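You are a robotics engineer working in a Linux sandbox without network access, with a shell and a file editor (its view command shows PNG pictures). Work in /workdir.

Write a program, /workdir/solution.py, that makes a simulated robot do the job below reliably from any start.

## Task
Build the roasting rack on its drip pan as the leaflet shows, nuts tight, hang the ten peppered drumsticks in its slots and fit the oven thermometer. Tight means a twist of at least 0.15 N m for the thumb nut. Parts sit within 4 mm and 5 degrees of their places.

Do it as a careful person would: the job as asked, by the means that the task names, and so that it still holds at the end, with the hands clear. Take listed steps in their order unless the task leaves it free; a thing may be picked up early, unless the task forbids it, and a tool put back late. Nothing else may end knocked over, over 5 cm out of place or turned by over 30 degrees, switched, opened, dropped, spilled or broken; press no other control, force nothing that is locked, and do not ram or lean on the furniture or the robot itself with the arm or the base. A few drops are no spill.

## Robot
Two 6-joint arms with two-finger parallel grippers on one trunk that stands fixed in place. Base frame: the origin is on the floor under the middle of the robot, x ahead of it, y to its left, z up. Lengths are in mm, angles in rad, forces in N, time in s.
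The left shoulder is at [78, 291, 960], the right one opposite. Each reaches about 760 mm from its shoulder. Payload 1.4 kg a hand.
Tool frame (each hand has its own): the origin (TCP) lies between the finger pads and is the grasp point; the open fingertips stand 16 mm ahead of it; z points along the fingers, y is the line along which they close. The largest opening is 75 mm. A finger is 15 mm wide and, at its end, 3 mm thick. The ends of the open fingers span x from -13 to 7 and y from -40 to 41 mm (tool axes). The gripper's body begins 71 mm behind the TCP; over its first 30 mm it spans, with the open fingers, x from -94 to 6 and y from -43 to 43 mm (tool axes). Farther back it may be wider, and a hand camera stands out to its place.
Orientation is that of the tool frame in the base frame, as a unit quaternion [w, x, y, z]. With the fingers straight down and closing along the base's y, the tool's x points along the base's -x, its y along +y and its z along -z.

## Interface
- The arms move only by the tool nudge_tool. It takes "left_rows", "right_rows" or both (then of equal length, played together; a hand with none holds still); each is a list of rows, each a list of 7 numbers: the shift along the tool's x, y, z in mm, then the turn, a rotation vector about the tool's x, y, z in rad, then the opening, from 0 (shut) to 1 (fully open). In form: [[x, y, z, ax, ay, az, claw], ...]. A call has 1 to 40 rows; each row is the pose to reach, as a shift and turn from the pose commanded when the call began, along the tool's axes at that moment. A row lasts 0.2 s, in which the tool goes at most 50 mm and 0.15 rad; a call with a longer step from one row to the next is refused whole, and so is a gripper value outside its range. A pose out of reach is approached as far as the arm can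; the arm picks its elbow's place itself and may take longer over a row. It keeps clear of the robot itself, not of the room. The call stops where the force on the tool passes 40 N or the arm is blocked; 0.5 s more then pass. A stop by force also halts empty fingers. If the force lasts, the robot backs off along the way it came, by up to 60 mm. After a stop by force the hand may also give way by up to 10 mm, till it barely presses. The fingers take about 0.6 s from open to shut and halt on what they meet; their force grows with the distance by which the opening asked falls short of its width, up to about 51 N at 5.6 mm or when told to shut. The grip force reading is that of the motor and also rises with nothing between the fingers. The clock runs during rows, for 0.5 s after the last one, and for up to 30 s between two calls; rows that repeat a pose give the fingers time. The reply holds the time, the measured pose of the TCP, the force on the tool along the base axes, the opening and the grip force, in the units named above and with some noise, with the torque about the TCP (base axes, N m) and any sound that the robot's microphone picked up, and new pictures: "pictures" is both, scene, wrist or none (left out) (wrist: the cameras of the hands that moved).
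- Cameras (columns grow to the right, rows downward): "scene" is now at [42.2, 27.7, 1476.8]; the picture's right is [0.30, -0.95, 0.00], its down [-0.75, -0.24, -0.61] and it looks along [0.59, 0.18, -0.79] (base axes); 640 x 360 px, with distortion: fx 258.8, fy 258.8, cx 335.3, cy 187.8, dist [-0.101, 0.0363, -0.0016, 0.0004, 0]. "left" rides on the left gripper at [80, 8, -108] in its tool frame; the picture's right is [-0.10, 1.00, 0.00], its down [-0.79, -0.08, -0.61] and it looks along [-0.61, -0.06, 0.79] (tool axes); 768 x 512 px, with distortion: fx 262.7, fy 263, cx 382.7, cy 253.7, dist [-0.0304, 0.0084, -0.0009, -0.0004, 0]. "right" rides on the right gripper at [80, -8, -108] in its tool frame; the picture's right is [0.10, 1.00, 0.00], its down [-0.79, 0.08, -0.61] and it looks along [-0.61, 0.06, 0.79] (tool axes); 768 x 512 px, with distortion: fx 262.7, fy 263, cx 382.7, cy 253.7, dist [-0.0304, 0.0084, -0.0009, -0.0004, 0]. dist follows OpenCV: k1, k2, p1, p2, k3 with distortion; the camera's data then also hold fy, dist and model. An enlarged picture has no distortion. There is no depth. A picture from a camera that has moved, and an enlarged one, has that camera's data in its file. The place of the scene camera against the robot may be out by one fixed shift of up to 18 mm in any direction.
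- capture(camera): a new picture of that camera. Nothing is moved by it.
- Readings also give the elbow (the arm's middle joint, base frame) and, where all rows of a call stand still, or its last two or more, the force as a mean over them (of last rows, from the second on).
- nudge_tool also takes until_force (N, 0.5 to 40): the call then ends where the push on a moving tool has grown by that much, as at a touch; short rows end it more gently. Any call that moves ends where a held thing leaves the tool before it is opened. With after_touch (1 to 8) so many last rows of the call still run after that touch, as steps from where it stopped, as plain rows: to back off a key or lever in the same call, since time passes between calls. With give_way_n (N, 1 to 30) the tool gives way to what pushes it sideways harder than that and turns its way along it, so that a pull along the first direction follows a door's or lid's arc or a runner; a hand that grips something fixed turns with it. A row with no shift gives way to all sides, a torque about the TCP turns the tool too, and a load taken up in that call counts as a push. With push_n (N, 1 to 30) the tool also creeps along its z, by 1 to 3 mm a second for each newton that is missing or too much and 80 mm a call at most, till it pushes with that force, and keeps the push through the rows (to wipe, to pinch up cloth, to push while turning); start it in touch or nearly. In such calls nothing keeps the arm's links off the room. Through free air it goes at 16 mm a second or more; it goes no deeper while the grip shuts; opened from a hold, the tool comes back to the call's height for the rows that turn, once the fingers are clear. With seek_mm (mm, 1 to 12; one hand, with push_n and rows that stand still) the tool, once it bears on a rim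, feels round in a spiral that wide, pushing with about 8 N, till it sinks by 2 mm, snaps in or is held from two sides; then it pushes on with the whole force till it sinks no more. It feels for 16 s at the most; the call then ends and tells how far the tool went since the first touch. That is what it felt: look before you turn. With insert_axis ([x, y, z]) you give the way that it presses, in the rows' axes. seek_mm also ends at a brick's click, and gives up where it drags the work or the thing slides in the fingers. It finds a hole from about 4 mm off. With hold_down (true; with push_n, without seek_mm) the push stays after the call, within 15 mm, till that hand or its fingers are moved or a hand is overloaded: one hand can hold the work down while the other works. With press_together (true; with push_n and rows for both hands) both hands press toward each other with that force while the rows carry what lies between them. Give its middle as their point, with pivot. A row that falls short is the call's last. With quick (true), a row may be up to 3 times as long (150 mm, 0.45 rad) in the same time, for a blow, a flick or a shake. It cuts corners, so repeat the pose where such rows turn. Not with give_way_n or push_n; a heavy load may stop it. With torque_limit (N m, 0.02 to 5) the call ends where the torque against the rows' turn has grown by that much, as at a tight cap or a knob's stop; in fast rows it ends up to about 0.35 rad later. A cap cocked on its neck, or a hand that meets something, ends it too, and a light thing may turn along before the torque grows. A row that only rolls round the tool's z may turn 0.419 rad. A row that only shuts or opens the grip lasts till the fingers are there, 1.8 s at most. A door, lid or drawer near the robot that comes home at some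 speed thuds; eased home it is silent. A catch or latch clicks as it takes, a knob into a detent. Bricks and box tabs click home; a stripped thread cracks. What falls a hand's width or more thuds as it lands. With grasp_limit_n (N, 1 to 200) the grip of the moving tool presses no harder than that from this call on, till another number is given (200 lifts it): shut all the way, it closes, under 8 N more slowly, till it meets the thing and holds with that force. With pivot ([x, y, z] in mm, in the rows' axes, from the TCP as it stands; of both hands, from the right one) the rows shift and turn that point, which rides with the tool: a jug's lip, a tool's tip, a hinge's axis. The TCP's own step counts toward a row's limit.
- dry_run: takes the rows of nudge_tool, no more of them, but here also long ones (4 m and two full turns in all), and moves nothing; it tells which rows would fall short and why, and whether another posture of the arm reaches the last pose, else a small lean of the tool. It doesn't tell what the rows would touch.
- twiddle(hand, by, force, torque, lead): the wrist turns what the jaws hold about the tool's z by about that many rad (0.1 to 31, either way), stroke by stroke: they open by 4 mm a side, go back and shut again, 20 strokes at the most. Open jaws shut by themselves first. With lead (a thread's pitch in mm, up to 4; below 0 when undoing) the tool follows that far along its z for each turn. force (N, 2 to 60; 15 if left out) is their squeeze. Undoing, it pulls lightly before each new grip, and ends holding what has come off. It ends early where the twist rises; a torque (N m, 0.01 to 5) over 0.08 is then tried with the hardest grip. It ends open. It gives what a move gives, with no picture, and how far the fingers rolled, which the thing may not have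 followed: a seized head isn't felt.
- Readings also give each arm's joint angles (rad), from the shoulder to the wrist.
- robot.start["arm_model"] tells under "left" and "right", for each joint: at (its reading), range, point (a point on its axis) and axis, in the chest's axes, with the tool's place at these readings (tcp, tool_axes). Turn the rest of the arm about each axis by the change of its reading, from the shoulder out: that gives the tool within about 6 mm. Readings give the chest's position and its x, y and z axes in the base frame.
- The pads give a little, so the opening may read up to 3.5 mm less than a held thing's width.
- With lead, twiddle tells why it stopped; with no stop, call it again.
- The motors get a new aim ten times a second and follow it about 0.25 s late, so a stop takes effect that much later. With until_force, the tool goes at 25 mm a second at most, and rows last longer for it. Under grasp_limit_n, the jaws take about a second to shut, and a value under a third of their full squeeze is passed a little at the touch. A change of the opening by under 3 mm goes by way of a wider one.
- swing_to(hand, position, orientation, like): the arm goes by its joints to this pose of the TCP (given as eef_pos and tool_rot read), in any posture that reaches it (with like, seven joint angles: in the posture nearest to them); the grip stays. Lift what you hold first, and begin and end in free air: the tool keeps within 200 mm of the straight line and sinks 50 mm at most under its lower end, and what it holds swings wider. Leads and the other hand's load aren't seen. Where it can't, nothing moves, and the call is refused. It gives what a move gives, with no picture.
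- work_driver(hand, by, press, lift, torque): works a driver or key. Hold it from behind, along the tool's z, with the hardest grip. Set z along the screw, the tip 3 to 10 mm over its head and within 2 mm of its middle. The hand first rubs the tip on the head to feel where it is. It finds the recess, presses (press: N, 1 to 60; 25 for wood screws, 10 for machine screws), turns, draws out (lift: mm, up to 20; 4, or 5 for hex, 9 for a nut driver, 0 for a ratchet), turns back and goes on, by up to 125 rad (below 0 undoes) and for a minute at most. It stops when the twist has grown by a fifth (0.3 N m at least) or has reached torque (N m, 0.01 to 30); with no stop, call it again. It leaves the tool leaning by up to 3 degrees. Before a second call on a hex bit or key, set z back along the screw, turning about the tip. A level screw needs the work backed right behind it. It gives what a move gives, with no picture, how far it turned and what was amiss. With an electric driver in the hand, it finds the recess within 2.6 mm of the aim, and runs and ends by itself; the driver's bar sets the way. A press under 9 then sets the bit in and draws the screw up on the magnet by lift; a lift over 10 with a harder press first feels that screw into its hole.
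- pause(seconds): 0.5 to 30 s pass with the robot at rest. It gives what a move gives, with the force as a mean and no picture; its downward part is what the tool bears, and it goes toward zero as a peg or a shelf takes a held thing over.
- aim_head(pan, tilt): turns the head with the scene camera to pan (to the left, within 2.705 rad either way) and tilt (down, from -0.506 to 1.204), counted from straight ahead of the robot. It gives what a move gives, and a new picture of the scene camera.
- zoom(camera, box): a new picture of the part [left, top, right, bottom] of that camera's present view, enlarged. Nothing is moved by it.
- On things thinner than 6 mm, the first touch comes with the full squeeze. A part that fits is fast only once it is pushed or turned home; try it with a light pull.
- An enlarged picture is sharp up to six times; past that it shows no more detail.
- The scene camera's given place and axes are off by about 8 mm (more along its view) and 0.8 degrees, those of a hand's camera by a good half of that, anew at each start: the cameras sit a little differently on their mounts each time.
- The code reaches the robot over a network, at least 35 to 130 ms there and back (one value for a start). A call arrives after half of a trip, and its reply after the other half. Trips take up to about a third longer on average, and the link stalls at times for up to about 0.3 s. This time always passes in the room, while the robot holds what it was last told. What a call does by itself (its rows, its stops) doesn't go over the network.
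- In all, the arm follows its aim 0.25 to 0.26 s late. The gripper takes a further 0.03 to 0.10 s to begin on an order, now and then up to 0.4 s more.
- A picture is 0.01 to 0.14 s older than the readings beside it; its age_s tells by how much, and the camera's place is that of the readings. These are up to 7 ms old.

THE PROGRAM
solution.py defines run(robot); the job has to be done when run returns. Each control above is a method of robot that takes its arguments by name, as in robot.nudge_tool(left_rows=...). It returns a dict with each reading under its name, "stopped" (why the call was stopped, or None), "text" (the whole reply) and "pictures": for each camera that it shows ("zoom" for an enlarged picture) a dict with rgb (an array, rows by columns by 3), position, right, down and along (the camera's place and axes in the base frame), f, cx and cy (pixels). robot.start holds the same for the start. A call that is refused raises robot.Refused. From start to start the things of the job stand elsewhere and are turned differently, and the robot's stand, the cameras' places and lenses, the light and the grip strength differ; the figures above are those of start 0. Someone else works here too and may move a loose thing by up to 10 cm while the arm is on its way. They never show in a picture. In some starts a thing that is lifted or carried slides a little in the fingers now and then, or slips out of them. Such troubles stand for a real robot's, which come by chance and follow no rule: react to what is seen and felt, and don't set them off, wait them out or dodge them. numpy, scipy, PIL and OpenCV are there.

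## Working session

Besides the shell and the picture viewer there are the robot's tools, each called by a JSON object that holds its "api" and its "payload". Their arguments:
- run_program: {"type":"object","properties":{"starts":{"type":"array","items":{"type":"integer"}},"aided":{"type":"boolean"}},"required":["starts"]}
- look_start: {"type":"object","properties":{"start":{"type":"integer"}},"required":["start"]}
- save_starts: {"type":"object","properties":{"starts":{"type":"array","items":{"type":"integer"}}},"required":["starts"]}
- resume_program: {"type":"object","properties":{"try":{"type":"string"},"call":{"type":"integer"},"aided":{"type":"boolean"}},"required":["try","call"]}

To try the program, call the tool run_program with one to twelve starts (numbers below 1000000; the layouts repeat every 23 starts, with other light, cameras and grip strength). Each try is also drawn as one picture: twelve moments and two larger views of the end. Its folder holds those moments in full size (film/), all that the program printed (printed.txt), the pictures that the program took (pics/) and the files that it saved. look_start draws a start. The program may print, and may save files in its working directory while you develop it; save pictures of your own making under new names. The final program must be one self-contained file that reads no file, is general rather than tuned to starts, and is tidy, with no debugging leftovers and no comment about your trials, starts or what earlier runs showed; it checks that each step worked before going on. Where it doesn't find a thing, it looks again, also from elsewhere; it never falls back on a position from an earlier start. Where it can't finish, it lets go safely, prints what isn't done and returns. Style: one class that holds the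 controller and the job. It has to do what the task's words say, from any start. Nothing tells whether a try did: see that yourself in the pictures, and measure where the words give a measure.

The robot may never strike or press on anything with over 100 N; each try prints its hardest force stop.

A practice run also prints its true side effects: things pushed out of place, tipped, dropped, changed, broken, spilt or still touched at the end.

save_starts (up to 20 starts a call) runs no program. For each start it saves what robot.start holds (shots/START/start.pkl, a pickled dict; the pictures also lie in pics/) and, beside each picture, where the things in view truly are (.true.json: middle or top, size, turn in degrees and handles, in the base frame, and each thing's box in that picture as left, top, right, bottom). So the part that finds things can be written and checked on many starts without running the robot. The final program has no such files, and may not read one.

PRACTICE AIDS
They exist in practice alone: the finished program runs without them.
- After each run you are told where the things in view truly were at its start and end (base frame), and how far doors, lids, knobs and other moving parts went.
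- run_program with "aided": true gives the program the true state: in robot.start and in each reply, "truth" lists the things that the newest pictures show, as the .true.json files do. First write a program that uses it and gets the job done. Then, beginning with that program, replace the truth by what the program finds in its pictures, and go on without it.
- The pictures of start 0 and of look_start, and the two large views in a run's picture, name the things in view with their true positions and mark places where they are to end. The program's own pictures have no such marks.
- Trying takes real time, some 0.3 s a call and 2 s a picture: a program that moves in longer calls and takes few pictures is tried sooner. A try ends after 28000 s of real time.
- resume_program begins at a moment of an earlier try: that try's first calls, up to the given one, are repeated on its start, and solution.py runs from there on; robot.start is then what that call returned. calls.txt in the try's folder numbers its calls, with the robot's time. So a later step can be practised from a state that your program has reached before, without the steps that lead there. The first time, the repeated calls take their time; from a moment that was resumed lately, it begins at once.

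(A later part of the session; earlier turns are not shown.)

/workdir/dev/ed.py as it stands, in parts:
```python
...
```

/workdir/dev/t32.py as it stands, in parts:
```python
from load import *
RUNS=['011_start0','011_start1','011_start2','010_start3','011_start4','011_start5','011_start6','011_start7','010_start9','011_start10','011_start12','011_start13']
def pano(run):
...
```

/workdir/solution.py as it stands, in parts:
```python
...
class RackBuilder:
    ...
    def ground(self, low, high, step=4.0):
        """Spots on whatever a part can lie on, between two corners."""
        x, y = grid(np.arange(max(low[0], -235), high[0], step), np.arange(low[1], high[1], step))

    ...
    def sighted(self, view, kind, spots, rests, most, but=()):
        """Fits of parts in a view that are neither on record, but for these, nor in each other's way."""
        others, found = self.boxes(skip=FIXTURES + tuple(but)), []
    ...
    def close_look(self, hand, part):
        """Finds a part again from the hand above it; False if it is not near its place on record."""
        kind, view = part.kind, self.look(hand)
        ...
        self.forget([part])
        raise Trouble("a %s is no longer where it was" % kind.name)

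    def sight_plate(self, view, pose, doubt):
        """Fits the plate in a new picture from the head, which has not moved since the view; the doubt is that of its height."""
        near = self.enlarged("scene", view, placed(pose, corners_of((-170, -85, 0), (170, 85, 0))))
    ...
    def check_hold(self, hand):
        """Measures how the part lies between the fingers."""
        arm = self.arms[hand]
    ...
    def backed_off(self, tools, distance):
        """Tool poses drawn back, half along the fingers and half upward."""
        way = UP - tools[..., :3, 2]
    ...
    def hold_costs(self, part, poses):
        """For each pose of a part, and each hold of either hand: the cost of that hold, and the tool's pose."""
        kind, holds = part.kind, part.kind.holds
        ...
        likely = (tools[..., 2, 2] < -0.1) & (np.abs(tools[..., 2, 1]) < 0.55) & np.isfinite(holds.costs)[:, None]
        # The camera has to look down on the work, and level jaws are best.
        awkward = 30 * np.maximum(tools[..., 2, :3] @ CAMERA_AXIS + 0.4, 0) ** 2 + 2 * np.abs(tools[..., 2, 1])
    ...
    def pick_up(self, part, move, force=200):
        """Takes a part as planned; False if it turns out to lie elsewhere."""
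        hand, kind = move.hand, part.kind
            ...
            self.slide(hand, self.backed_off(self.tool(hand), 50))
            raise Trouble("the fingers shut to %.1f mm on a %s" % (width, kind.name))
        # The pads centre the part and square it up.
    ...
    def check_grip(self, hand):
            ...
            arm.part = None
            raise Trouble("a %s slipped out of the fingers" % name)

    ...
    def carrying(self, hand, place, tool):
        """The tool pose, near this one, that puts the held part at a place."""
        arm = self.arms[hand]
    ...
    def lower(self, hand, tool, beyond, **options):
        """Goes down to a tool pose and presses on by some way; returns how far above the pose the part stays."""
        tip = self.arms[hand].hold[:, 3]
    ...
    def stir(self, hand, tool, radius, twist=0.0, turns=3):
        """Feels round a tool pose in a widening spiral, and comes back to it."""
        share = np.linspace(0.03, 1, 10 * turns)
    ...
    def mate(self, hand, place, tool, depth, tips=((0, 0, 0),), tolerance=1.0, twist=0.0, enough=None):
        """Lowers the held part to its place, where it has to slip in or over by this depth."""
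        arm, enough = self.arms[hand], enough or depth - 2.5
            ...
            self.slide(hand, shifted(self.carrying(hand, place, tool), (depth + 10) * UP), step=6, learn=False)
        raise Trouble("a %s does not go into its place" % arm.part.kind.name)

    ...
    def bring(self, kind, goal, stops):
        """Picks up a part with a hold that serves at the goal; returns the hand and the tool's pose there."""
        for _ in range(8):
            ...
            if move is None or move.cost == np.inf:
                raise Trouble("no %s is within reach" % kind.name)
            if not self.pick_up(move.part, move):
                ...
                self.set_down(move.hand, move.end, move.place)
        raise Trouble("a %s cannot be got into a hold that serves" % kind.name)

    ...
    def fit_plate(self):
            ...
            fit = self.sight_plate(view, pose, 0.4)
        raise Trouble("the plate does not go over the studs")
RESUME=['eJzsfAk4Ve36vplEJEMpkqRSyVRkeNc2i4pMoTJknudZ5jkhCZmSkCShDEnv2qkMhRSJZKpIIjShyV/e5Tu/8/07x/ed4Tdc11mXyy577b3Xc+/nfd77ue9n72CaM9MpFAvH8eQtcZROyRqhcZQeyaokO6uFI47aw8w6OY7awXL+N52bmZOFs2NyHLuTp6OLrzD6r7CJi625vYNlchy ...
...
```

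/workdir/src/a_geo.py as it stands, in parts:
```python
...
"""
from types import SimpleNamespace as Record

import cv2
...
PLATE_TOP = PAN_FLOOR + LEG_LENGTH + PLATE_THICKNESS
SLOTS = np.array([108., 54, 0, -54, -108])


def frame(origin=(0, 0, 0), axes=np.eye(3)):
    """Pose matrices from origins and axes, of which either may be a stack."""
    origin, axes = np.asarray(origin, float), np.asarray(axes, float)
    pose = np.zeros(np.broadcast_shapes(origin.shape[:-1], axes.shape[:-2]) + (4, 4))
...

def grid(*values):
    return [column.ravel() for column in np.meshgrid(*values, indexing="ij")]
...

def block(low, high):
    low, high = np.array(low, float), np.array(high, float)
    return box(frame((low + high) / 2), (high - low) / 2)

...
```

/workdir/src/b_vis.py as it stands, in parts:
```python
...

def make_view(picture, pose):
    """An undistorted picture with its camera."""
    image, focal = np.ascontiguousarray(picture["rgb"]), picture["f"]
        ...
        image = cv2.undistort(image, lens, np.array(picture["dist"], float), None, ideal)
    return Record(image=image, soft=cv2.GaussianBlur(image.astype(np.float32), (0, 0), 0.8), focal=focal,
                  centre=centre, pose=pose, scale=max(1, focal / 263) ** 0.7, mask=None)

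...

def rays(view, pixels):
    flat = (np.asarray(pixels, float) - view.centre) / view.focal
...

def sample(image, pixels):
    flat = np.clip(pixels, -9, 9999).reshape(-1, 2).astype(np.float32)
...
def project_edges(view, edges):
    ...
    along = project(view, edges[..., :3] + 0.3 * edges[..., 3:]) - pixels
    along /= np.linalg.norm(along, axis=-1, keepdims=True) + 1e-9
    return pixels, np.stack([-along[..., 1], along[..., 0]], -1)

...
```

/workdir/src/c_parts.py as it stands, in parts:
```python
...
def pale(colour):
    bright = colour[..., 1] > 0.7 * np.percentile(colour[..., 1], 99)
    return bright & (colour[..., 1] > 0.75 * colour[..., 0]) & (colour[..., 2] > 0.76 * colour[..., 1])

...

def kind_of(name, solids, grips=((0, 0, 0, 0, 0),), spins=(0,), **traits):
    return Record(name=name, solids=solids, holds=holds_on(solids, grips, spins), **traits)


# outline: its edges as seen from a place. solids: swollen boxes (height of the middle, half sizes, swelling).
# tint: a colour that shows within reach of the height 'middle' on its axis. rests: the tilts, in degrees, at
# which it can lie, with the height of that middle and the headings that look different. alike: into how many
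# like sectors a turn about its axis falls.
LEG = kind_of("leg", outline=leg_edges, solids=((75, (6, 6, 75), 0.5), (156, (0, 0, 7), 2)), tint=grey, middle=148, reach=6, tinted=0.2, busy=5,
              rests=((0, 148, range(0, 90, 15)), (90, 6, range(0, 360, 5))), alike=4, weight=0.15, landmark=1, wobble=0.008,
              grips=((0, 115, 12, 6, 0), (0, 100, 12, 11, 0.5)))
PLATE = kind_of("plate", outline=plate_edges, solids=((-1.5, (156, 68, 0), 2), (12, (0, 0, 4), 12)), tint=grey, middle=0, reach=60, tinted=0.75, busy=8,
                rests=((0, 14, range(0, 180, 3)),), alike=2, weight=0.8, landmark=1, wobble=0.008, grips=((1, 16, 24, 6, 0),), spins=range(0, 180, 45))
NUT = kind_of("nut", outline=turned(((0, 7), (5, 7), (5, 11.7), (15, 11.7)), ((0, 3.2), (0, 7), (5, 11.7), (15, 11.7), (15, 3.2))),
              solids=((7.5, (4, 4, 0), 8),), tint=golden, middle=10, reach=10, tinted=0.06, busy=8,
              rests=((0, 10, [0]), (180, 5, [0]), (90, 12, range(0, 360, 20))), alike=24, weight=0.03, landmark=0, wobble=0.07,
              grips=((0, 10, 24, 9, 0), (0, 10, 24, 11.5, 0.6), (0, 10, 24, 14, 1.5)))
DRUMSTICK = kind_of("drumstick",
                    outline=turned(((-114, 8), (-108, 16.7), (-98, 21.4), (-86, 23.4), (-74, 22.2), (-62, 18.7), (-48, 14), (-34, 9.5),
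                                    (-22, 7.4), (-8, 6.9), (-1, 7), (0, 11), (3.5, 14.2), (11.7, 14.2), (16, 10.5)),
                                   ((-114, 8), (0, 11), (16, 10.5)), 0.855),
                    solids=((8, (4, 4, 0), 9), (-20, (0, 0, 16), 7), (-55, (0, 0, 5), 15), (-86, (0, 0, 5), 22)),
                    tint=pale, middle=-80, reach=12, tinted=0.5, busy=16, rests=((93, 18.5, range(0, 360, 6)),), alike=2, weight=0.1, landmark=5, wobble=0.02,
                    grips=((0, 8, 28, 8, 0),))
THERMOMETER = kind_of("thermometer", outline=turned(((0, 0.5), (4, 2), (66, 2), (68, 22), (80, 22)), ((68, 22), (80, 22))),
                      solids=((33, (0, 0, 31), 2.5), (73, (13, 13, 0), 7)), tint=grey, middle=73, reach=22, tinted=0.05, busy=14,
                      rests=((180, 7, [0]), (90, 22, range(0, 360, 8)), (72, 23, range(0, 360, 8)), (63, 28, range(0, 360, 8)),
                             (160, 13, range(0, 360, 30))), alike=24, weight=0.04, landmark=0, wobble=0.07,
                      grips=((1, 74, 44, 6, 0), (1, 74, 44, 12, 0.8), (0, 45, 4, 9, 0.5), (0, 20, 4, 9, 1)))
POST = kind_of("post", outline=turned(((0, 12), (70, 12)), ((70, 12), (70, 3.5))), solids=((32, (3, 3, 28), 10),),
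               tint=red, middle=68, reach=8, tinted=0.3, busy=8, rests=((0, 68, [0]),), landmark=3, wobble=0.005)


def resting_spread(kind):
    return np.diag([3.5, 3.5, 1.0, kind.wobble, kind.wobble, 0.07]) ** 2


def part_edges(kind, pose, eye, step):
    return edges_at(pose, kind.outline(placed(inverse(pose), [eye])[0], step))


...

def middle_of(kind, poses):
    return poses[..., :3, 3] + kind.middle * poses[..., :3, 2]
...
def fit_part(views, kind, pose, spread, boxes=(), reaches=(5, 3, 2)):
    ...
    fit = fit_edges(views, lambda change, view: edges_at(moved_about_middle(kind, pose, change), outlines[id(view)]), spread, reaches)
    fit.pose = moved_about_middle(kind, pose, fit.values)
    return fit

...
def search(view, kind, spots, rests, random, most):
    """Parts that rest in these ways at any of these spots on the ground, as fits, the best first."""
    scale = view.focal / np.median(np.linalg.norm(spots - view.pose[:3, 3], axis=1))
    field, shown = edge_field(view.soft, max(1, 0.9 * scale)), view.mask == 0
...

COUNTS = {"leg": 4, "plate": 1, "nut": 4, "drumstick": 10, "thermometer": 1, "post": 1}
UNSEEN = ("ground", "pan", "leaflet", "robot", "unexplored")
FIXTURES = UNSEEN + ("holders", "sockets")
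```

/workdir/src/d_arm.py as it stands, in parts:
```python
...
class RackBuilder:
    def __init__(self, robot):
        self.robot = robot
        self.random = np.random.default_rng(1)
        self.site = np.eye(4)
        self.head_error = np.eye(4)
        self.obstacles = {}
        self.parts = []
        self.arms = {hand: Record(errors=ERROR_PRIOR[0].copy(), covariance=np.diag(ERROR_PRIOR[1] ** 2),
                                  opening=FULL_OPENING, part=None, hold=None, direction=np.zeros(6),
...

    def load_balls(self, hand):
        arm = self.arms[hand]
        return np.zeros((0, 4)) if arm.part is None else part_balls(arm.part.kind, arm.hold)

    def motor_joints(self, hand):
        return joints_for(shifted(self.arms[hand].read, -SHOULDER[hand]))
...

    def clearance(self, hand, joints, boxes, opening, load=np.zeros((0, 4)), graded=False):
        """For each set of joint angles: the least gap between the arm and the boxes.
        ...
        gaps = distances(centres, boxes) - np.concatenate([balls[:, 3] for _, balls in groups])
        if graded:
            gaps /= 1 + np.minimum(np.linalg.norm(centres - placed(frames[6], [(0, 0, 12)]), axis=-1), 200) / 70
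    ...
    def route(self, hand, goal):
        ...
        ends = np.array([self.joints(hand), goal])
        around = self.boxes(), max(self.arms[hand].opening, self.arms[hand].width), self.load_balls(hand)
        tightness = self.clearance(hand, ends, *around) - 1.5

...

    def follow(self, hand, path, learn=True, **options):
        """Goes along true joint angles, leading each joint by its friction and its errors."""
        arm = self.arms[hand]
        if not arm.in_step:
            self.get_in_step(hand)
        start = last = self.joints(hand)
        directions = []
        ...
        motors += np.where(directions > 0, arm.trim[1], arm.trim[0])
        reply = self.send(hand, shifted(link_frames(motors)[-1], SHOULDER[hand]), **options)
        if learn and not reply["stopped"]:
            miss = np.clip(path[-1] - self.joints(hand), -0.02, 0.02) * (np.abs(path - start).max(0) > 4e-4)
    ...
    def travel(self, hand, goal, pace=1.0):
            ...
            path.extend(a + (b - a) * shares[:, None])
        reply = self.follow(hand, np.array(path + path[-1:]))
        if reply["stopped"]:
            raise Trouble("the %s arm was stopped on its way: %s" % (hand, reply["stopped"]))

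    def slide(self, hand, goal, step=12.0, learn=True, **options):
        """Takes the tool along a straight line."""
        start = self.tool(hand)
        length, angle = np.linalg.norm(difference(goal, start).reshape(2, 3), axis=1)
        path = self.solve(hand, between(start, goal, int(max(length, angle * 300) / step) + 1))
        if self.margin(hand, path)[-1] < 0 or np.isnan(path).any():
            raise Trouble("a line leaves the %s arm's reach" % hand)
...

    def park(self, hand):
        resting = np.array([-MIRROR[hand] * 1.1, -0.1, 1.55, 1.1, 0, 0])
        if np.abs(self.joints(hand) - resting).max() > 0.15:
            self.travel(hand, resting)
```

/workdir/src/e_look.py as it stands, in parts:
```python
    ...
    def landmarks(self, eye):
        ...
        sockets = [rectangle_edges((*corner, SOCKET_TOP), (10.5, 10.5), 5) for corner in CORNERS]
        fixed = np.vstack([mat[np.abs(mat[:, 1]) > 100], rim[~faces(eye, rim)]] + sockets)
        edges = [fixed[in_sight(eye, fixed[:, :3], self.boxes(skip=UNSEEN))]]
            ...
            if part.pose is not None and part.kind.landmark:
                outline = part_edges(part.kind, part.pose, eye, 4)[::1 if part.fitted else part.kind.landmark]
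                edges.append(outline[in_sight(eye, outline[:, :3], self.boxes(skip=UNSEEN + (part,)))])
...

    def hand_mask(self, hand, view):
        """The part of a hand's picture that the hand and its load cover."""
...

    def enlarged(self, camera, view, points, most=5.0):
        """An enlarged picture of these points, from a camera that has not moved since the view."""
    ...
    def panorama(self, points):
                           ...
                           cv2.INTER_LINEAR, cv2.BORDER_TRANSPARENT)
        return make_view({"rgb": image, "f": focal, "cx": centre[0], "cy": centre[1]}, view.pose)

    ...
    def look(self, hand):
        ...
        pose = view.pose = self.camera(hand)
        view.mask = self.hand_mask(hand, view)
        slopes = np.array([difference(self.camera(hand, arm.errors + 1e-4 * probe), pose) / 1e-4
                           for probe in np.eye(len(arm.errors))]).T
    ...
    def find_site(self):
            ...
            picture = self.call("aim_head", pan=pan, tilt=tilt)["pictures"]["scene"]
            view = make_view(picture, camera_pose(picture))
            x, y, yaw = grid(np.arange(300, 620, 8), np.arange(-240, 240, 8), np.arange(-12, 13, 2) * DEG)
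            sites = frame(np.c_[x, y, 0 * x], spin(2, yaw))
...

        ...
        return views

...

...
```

View /tmp/a.png

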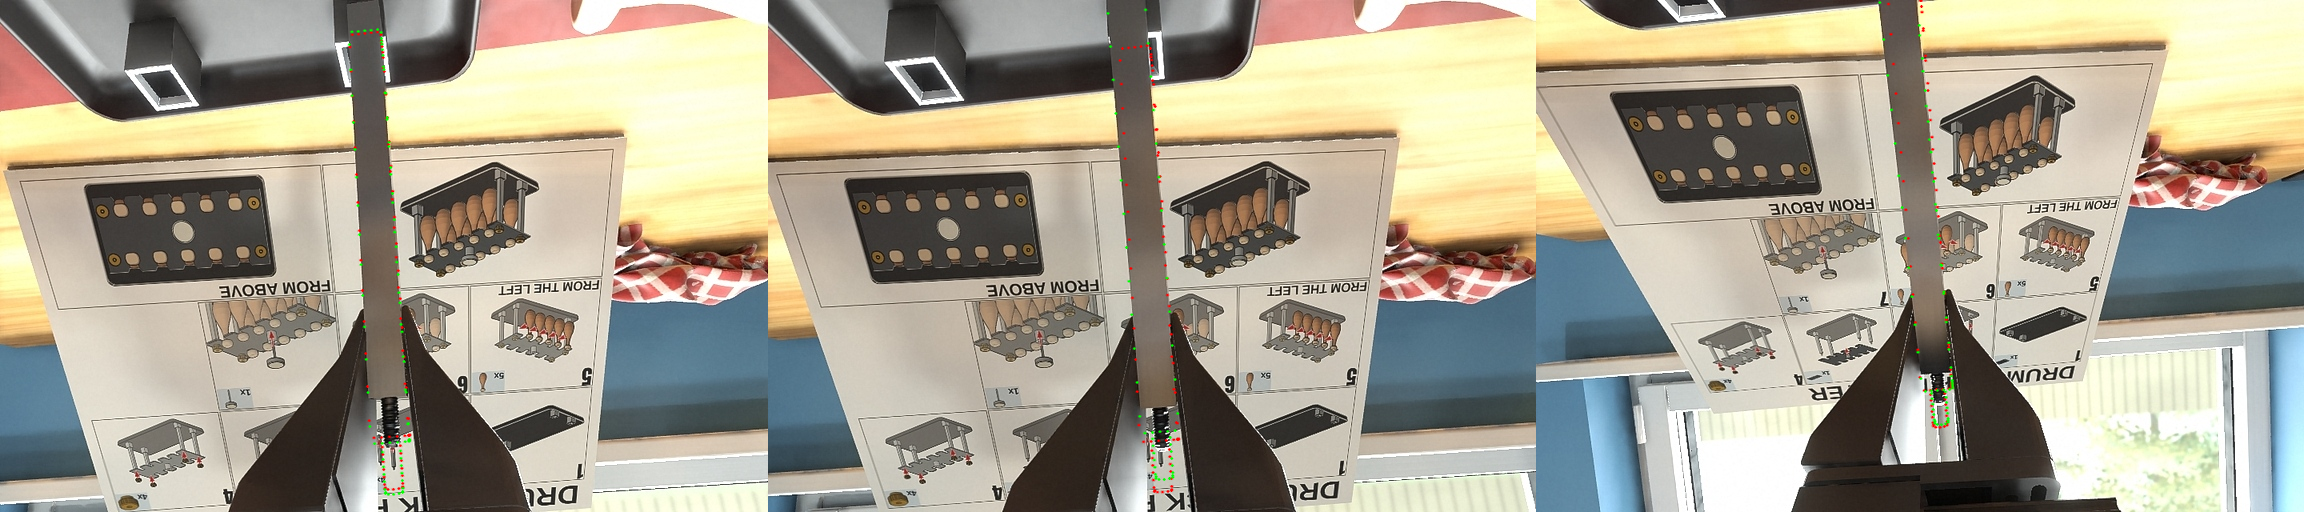

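```bash
cd /workdir/dev; cp -r ../src /tmp/src_before_ctx; cat > t35.py <<'E'
from load import *
rs=np.random.default_rng(0); ims=[]
for n,prev in ((52,51),(73,72),(85,84),(97,96)):
    v=V('011_start5',prev); hold=V('011_start5',min(prev,72)).hold[1]
    near=Record(**{**vars(v),'pose':inverse(v.tool)@v.pose,'mask':None})
    if n<80:
        v=V('011_start5',n); near=Record(**{**vars(v),'pose':inverse(v.tool)@v.pose,'mask':None})
    lever = middle_of(LEG, hold) - [0, 0, 8]
    slopes = np.block([[np.eye(3), np.cross(np.eye(3), lever).T], [np.zeros((3, 3)), np.eye(3)]])
    spread = slopes @ np.diag([1.5, 0.7, 1.5, 0.012, 0.04, 0.02]) ** 2 @ slopes.T
    down=-v.tool[2,:3]*[1,0,1]; t=time.time(); fs=[]
    for s in range(-9,28,3):
        f=fit_part([near],LEG,shifted(hold,s*down),spread,finger_boxes(v.width)); d=difference(f.pose,hold); fs.append(f)
        print('  ',s,f.hits,'%.2f'%f.share,'%.2f'%pose_scores(near,edge_field(near.soft,1.2),LEG,f.pose[None],2.5)[0],d[:3],d[3:]/DEG, 'grip height',placed(inverse(f.pose),[(0,0,6)]))
    print(time.time()-t); f=max(fs,key=lambda f:f.share)
    im=v.image.copy(); outline_on(near,LEG,hold,im,(255,0,0)); outline_on(near,LEG,f.pose,im); ims.append(im[:,200:560])
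cv2.imwrite('/tmp/a.png',np.hstack(ims)[...,::-1])
E
python t35.py
```

```text
   -9 57 0.70 0.30 [ 0.16 -0.82 -9.12] [ 0.08  2.07 -1.01] grip height [[  2.14  -0.31 107.26]]
   -6 60 0.69 0.37 [-0.3  -0.73 -5.34] [ 0.22  1.07 -0.72] grip height [[  1.67  -0.35 110.21]]
   -3 70 0.75 0.45 [-0.41 -0.73 -4.39] [ 0.16  0.73 -0.81] grip height [[  1.75  -0.35 110.95]]
   0 76 0.82 0.52 [-1.03 -0.65  0.81] [ 0.31 -0.4  -0.51] grip height [[  0.85  -0.4  115.12]]
   3 66 0.71 0.46 [ 2.83 -0.98 -0.19] [ 0.17  1.05 -1.07] grip height [[  1.76  -0.44 116.23]]
   6 60 0.66 0.37 [ 2.27 -0.72  5.23] [ 0.18 -0.24 -0.8 ] grip height [[  1.2   -0.46 120.6 ]]
   9 60 0.65 0.35 [ 4.65 -0.82  7.24] [ 0.17  0.27 -0.9 ] grip height [[  1.19  -0.48 123.54]]
   12 62 0.66 0.36 [ 4.44 -0.79  9.63] [ 0.14 -0.46 -0.89] grip height [[  1.39  -0.46 125.49]]
   15 53 0.56 0.26 [ 7.34 -0.79 13.8 ] [ 0.13 -0.34 -0.84] grip height [[  1.59  -0.44 130.55]]
   18 47 0.53 0.31 [11.13 -1.03 13.09] [ 0.22  1.57 -0.88] grip height [[  0.85  -0.46 131.9 ]]
   21 46 0.52 0.34 [11.71 -0.99 13.61] [ 0.19  1.83 -0.9 ] grip height [[  0.48  -0.45 132.65]]
   24 41 0.47 0.29 [12.9  -1.08 18.38] [ 0.25  0.97 -0.8 ] grip height [[  1.04  -0.43 137.34]]
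   27 41 0.49 0.27 [14.64 -1.1  20.9 ] [ 0.13  1.06 -1.  ] grip height [[  1.03  -0.43 140.4 ]]
0.5831027030944824
   -9 38 0.64 0.39 [  0.71   0.66 -12.34] [-0.2   3.71  0.24] grip height [[  2.16  -0.08 107.09]]
   -6 36 0.60 0.37 [  0.96   0.59 -10.03] [-0.14  3.16  0.32] grip height [[  1.78   0.01 108.91]]
   -3 41 0.59 0.41 [ 0.84  0.38 -3.35] [0.02 0.21 0.3 ] grip height [[  2.97  -0.02 113.7 ]]
   0 51 0.63 0.40 [ 2.85  0.34 -1.92] [0.13 0.36 0.41] grip height [[  3.29   0.01 116.1 ]]
   3 48 0.59 0.40 [ 6.35  0.37 -1.62] [0.26 2.4  0.68] grip height [[  1.53   0.17 118.73]]
   6 44 0.55 0.36 [9.32 0.65 0.34] [-0.06  2.72  0.48] grip height [[  1.74   0.13 122.2 ]]
   9 50 0.61 0.33 [10.79  0.51  2.64] [0.08 2.64 0.52] grip height [[  1.44   0.12 124.88]]
   12 61 0.78 0.49 [15.74  0.72  3.94] [-0.15  4.79  0.43] grip height [[ -0.65   0.19 129.25]]
   15 61 0.78 0.50 [16.    0.73  3.76] [-0.16  5.29  0.48] grip height [[ -1.47   0.26 129.3 ]]
   18 47 0.61 0.39 [17.73  0.58  9.53] [-0.16  3.46  0.29] grip height [[ -0.04   0.16 134.66]]
   21 49 0.64 0.38 [18.03  0.56 10.26] [-0.08  3.26  0.4 ] grip height [[  0.14   0.19 135.39]]
   24 51 0.67 0.36 [20.48  0.55 12.55] [0.05 3.53 0.55] grip height [[ -0.29   0.25 138.74]]
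   27 43 0.56 0.29 [22.4   0.51 15.43] [0.07 3.13 0.49] grip height [[  0.11   0.17 142.16]]
0.5720255374908447
   -9 35 0.51 0.33 [-7.26 -0.7  -6.31] [ 0.33 -0.98  0.22] grip height [[  0.91   0.5  106.23]]
   -6 42 0.61 0.37 [-5.85 -0.71 -3.07] [ 0.33 -2.02  0.19] grip height [[  1.96   0.45 109.62]]
   -3 38 0.54 0.26 [-6.53 -0.91  0.6 ] [ 0.56 -3.46  0.23] grip height [[  1.98   0.34 112.08]]
   0 41 0.51 0.28 [-0.96 -0.6   0.57] [ 0.33 -0.8   0.28] grip height [[  1.11   0.46 115.54]]
   3 38 0.47 0.27 [ 1.12 -0.61  1.93] [ 0.53 -0.88  0.46] grip height [[  2.02   0.39 117.91]]
   6 39 0.49 0.26 [ 5.75 -0.53  3.44] [0.49 0.75 0.35] grip height [[  1.2    0.23 122.08]]
   9 41 0.50 0.31 [ 8.68 -0.81  7.2 ] [0.57 0.64 0.2 ] grip height [[  1.21   0.15 126.85]]
   12 47 0.55 0.34 [ 8.44 -0.74  9.55] [0.51 0.28 0.24] grip height [[  0.32   0.2  128.47]]
   15 47 0.55 0.34 [ 8.56 -0.84 12.81] [ 0.64 -0.85  0.34] grip height [[  0.89   0.22 131.05]]
   18 44 0.51 0.26 [15.81 -0.22 12.46] [0.3  1.72 0.34] grip height [[  0.64   0.22 135.51]]
   21 45 0.51 0.26 [14.95 -0.45 13.37] [0.36 0.96 0.23] grip height [[  1.21   0.15 135.61]]
   24 43 0.48 0.27 [16.58 -0.57 15.97] [0.55 0.62 0.41] grip height [[  1.55   0.22 138.64]]
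   27 50 0.56 0.35 [19.09 -0.55 19.91] [0.42 0.18 0.29] grip height [[  2.01   0.23 143.25]]
0.5277931690216064
   -9 30 0.44 0.26 [-9.57 -2.15 -0.83] [ 0.87 -2.24 -0.54] grip height [[ -1.94   0.2  109.12]]
   -6 32 0.46 0.19 [-10.14  -1.91  -0.32] [ 0.66 -2.79 -0.02] grip height [[ -1.66   0.89 109.19]]
   -3 30 0.43 0.19 [-4.88 -2.09  1.94] [ 0.9  -2.44 -0.44] grip height [[  0.47   0.15 114.18]]
   0 41 0.51 0.17 [-0.16 -1.98  0.11] [ 1.01 -0.12 -0.16] grip height [[  0.66   0.21 115.72]]
   3 45 0.56 0.16 [ 5.52 -1.91  0.31] [ 0.9   1.49 -0.17] grip height [[  1.51   0.28 119.6 ]]
   6 40 0.49 0.16 [ 5.1  -2.04  3.47] [ 1.   -0.02 -0.21] grip height [[  2.31   0.15 121.67]]
   9 41 0.49 0.23 [ 5.11 -2.15  8.02] [ 0.92 -1.25 -0.34] grip height [[  2.09   0.14 125.16]]
   12 47 0.56 0.28 [ 8.67 -2.18  6.65] [ 0.96 -0.22 -0.32] grip height [[  3.46   0.13 126.39]]
   15 48 0.55 0.27 [12.5  -2.32 10.39] [ 0.95 -0.48 -0.42] grip height [[  4.62   0.05 131.71]]
   18 49 0.56 0.27 [13.02 -2.27 10.06] [ 0.99 -0.48 -0.4 ] grip height [[  5.21  -0.03 131.78]]
   21 41 0.46 0.22 [17.29 -2.29 11.41] [ 1.02 -0.09 -0.27] grip height [[  6.72   0.07 135.58]]
   24 47 0.52 0.23 [21.8  -2.23 12.32] [ 1.16  1.25 -0.14] grip height [[  6.37  -0.06 139.36]]
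   27 52 0.56 0.29 [21.6  -2.31 15.33] [ 1.07  0.08 -0.15] grip height [[  7.11   0.12 141.38]]
0.5649340152740479
```

View /tmp/a.png

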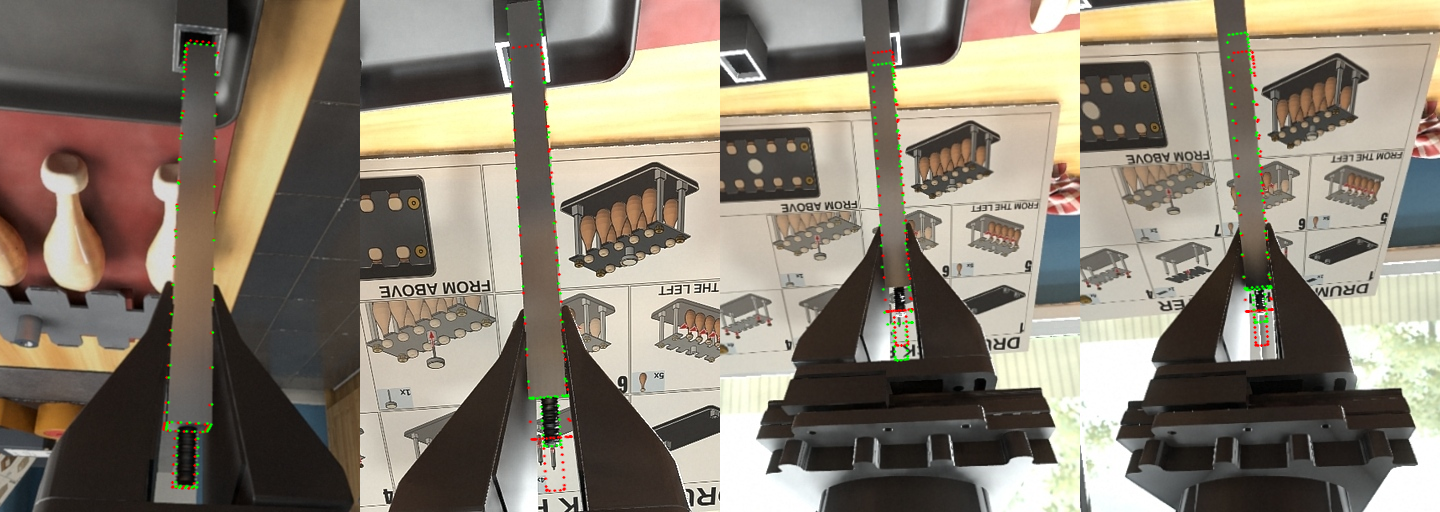

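```bash
cd /workdir/dev; cat > e4.py <<'E'
from ed import *
# ---- constants and vision
sub('a_geo.py','from types import SimpleNamespace as Record\n','from contextlib import suppress\nfrom types import SimpleNamespace as Record\n')
sub('a_geo.py','SLOTS = np.array([108., 54, 0, -54, -108])\n','''SLOTS, SLOT_SEAT = np.array([108., 54, 0, -54, -108]), 44.5
KNUCKLE, STEM_LENGTH = 8.0, 68.0
THREAD_LENGTH, NUT_SLIP, NUT_OPENING = 6.3, 6.7, 39.0
MAT_COLOUR = np.array([1.61, 1, 0.96])
''')
sub('a_geo.py','def grid(*values):','''def heading_of(tool):
    return np.arctan2(-tool[0, 1], tool[1, 1])


def unit(vectors):
    return vectors / np.maximum(np.linalg.norm(vectors, axis=-1, keepdims=True), 1e-9)


def grid(*values):''')
sub('b_vis.py','def make_view(picture, pose):\n    """An undistorted picture with its camera."""','def make_view(picture, pose, gains=1.0):\n    """An undistorted picture with its camera, and a soft copy with these gains on its colours."""')
sub('b_vis.py','''    return Record(image=image, soft=cv2.GaussianBlur(image.astype(np.float32), (0, 0), 0.8), focal=focal,
                  centre=centre, pose=pose, scale=max(1, focal / 263) ** 0.7, mask=None)''','''    return Record(image=image, soft=cv2.GaussianBlur(image * np.float32(gains), (0, 0), 0.8), focal=focal, centre=centre,
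                  pose=pose, scale=max(1, focal / 263) ** 0.7, mask=np.zeros(image.shape[:2], np.uint8))''')
swap('b_vis.py','def rays(view','def sample(','')
sub('b_vis.py','''    along /= np.linalg.norm(along, axis=-1, keepdims=True) + 1e-9
    return pixels, np.stack([-along[..., 1], along[..., 0]], -1)''','''    return pixels, unit(along)[..., ::-1] * [-1, 1]''')
# ---- parts
sub('c_parts.py','''0.7 * np.percentile(colour[..., 1], 99)''','''0.6 * np.percentile(colour[..., 1], 99)''')
sub('c_parts.py','colour[..., 2] > 0.76 * colour[..., 1]','colour[..., 2] > 0.73 * colour[..., 1]')
swap('c_parts.py','def kind_of(','def resting_spread(','''def kind_of(name, solids, grips=((0, 0, 0, 0, 0),), spins=(0,), **traits):
    usual = dict(count=1, alike=24, landmark=0, squeeze=200, lift=40, play=0.04)
    return Record(name=name, solids=solids, holds=holds_on(solids, grips, spins), **{**usual, **traits})


# outline: its edges as seen from a place. solids: swollen boxes (height of the middle, half sizes, swelling).
# tint: a colour that makes up the share 'tinted' within reach of the height 'middle' on its axis; busy: the reach
# within which it shows edges. rests: the tilts, in degrees, at which it can lie, with the height of that middle and
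# the headings that look different; wobble: how far off such a tilt it may be. alike: into how many like sectors a
# turn about its axis falls. landmark: one in how many of its edges helps to place a camera while it is loose.
# squeeze and lift: the force and the height with which it is picked up; play: how far it may turn in the fingers.
# doubt: the spread of its pose once it is in its place.
LEG = kind_of("leg", count=4, outline=leg_edges, solids=((75, (6, 6, 75), 0.5), (156, (0, 0, 7), 2)),
              tint=grey, middle=148, reach=6, tinted=0.2, busy=5, landmark=1,
              rests=((0, 148, range(0, 90, 15)), (90, 6, range(0, 360, 5))), wobble=0.008, alike=4,
              grips=((0, 115, 12, 6, 0), (0, 100, 12, 11, 0.5)), weight=0.15, lift=56, doubt=(1.2, 1.2, 2, 0.008, 0.008, 0.02))
PLATE = kind_of("plate", outline=plate_edges, solids=((-1.5, (156, 68, 0), 2), (12, (0, 0, 4), 12)),
                tint=grey, middle=0, reach=60, tinted=0.75, busy=8, landmark=1,
                rests=((0, 14, range(0, 180, 3)),), wobble=0.008, alike=2,
                grips=((1, 16, 24, 6, 0),), spins=range(0, 180, 45), weight=0.8, doubt=(0.7, 0.7, 2, 0.012, 0.012, 0.005))
NUT = kind_of("nut", count=4, solids=((7.5, (4, 4, 0), 8),),
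              outline=turned(((0, 7), (5, 7), (5, 11.7), (14, 11.7), (15, 11)), ((0, 3.2), (0, 7), (5.5, 11.7), (15, 11), (15, 3.2))),
              tint=golden, middle=10, reach=10, tinted=0.06, busy=8,
              rests=((0, 10, [0]), (90, 12, range(0, 360, 20)), (180, 5, [0]), (43, 12, range(0, 360, 20))), wobble=0.04,
              grips=((0, 10, 24, 9, 0), (0, 10, 24, 11.5, 0.6), (0, 10, 24, 14, 1.5)), weight=0.03,
              doubt=(0.6, 0.6, 1.5, 0.003, 0.003, 0.01))
DRUMSTICK = kind_of("drumstick", count=10,
                    outline=turned(((-114, 8), (-108, 16.7), (-98, 21.4), (-86, 23.4), (-74, 22.2), (-62, 18.7), (-48, 14), (-34, 9.5),
                                    (-22, 7.4), (-8, 6.9), (-1, 7), (0, 11), (3.5, 14.2), (11.7, 14.2), (16, 10.5)),
                                   ((-114, 8), (0, 11), (16, 10.5)), 0.855),
                    solids=((8, (4, 4, 0), 9), (-20, (0, 0, 16), 7), (-55, (0, 0, 5), 15), (-86, (0, 0, 5), 22)),
                    tint=pale, middle=-80, reach=12, tinted=0.5, busy=16, landmark=5,
                    rests=((93, 18.5, range(0, 360, 6)),), wobble=0.02,
                    grips=((0, KNUCKLE, 28, 8, 0),), weight=0.1, squeeze=4.5, lift=6, play=0.12, doubt=(2.5, 2.5, 0.4, 0.012, 0.012, 0.25))
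THERMOMETER = kind_of("thermometer", solids=((33, (0, 0, 31), 2.5), (73, (13, 13, 0), 7)),
                      outline=turned(((0, 0.5), (4, 2), (66, 2), (68, 22), (80, 22)), ((68, 22), (80, 22))),
                      tint=grey, middle=73, reach=22, tinted=0.05, busy=14,
                      rests=((72, 23, range(0, 360, 8)), (90, 22, range(0, 360, 8)), (180, 7, [0]), (63, 28, range(0, 360, 8)),
                             (160, 13, range(0, 360, 30))), wobble=0.05,
                      grips=((1, 74, 44, 6, 0), (1, 74, 44, 12, 0.8), (0, 45, 4, 9, 0.5), (0, 20, 4, 9, 1)), weight=0.04, lift=80,
                      doubt=(0.8, 0.8, 2.5, 0.02, 0.02, 0.01))
POST = kind_of("post", outline=turned(((0, 12), (70, 12)), ((70, 12), (70, 3.5))), solids=((32, (3, 3, 28), 10),),
               tint=red, middle=68, reach=8, tinted=0.3, busy=8, landmark=3, rests=((0, 68, [0]),), wobble=0.005)

# The leaflet's steps: each part with its place on the pan.
STEPS = ([(LEG, (*corner, PAN_FLOOR)) for corner in CORNERS] + [(PLATE, (0, 0, PLATE_TOP))]
         + [(NUT, (*corner, PLATE_TOP)) for corner in CORNERS]
         + [(DRUMSTICK, (x, y, PLATE_TOP)) for y in (SLOT_SEAT, -SLOT_SEAT) for x in SLOTS]
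         + [(THERMOMETER, (0, 0, PLATE_TOP + BOSS_HEIGHT - STEM_LENGTH))])


''')
sub('c_parts.py','def middle_of(','''def surroundings(kind, pose, margin):
    """Points that enclose a part, with a margin."""
    balls = part_balls(kind, pose)
    return (balls[:, None, :3] + np.vstack([np.eye(3), -np.eye(3)]) * (balls[:, None, 3:] + margin)).reshape(-1, 3)


def knuckle_of(poses):
    return poses[..., :3, 3] + KNUCKLE * poses[..., :3, 2]


def hanging(knuckles, across):
    """The poses of drumsticks that swing down from their knuckles about these axes."""
    forward = unit(np.cross(across, UP))
    axes = np.stack([forward, across, np.cross(forward, across)], -1)
    return frame(knuckles - KNUCKLE * axes[..., 2], axes)


def knuckle_holds(knuckles, headings, leans):
    return frame(knuckles, pointing(headings, leans)) @ frame((0, 0, -8))


def nut_holds(nut, headings, lean):
    """Tool poses round an upright nut, at which the fingertips stay just above its underside."""
    return frame(nut[:3, 3] + (5 + 7 * np.cos(lean) + 8 * np.sin(lean)) * UP, pointing(headings, lean)) @ frame((2, 0, -9))


def middle_of(''')
sub('c_parts.py','''    fit.pose = moved_about_middle(kind, pose, fit.values)
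''','''    fit.pose = moved_about_middle(kind, pose, fit.values)
''')
swap('c_parts.py','COUNTS = {','UNSEEN =','')
# ---- arm
sub('d_arm.py','''        self.head_error = np.eye(4)
        self.obstacles = {}
        self.parts = []
''','''        self.pan = np.eye(4)
        self.head_error = np.eye(4)
        self.gains = {camera: np.ones(3) for camera in HANDS + ("scene",)}
        self.obstacles = {}
        self.parts = []
        self.vain_spots = []
''')
swap('d_arm.py','    def load_balls(','    def motor_joints(','''    def held(self, hand, tools=None):
        """The held part's pose, now or at these tool poses."""
        arm = self.arms[hand]
        tools = self.tool(hand) if tools is None else tools
        return hanging(knuckle_of(tools @ arm.hold), tools[..., :3, 1]) if arm.part.kind is DRUMSTICK else tools @ arm.hold

''')
swap('d_arm.py','    def clearance(','        if graded:','''    def clearance(self, hand, joints, boxes, opening, graded=False):
        """For each set of joint angles: the least gap between the boxes and the arm with its load.

        Graded, the load is left out, and a gap counts for less the farther it is from the fingertips."""
        frames, part = self.shoulder(hand) @ np.array(link_frames(joints)), self.arms[hand].part
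        groups = [(frames[link], balls) for link, balls in ARM_BALLS + ((6, gripper_balls(hand, opening)),)]
        if part is not None and not graded:
            groups.append((self.held(hand, frames[6]), part_balls(part.kind, np.eye(4))))
        centres = np.concatenate([placed(poses, balls[:, :3]) for poses, balls in groups], -2)
        gaps = distances(centres, boxes) - np.concatenate([balls[:, 3] for _, balls in groups])
''')
sub('d_arm.py',', self.arms[hand].width), self.load_balls(hand)\n',', self.arms[hand].width)\n')
sub('d_arm.py','''    def follow(self, hand, path, learn=True, **options):
        """Goes along true joint angles, leading each joint by its friction and its errors."""
        arm = self.arms[hand]
        if not arm.in_step:
            self.get_in_step(hand)
''','''    def follow(self, hand, path, learn=True, opening=None, **options):
        """Goes along true joint angles, leading each joint by its friction and its errors; an opening is set first."""
        arm = self.arms[hand]
        if np.isnan(path).any():
            raise Trouble("a way leaves the %s arm's reach" % hand)
        if not arm.in_step:
            self.get_in_step(hand)
''')
sub('d_arm.py','''        reply = self.send(hand, shifted(link_frames(motors)[-1], SHOULDER[hand]), **options)
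        if learn and not reply["stopped"]:''','''        commands = list(shifted(link_frames(motors)[-1], SHOULDER[hand]))
        if opening not in (None, arm.opening):
            arm.opening, commands = opening, [arm.command] + commands
        reply = self.send(hand, commands, **options)
        if reply["stopped"] and "torque_limit" not in options:
            raise Trouble("the %s arm was stopped: %s" % (hand, reply["stopped"]))
        if learn and arm.in_step:''')
sub('d_arm.py','''        reply = self.follow(hand, np.array(path + path[-1:]))
        if reply["stopped"]:
            raise Trouble("the %s arm was stopped on its way: %s" % (hand, reply["stopped"]))
''','''        self.follow(hand, np.array(path + path[-1:]))

    def glide(self, hand, goal):
        """Goes along a straight line if that is free, which keeps the jaws level."""
        joints = self.solve(hand, between(self.tool(hand), goal, 16))
        if self.margin(hand, joints).min() > 0.03 and self.clearance(hand, joints, self.boxes(), self.arms[hand].width).min() > 2:
            self.slide(hand, goal, step=24)
        else:
            self.travel(hand, goal, pace=0.6)
''')
sub('d_arm.py','''        if self.margin(hand, path)[-1] < 0 or np.isnan(path).any():''','''        if self.margin(hand, path)[-1] < 0:''')
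sub('d_arm.py','''        arm = self.arms[hand]
        if not arm.in_step:
            self.get_in_step(hand)
        arm.opening = float(''','''        arm = self.arms[hand]
        arm.opening = float(''')
sub('d_arm.py','''    def park(self, hand):
        resting = np.array([-MIRROR[hand] * 1.1, -0.1, 1.55, 1.1, 0, 0])
        if np.abs(self.joints(hand) - resting).max() > 0.15:
            self.travel(hand, resting)
''','''    def park(self, but=None):
        """Takes the arms out of the way, but for one."""
        for hand in HANDS:
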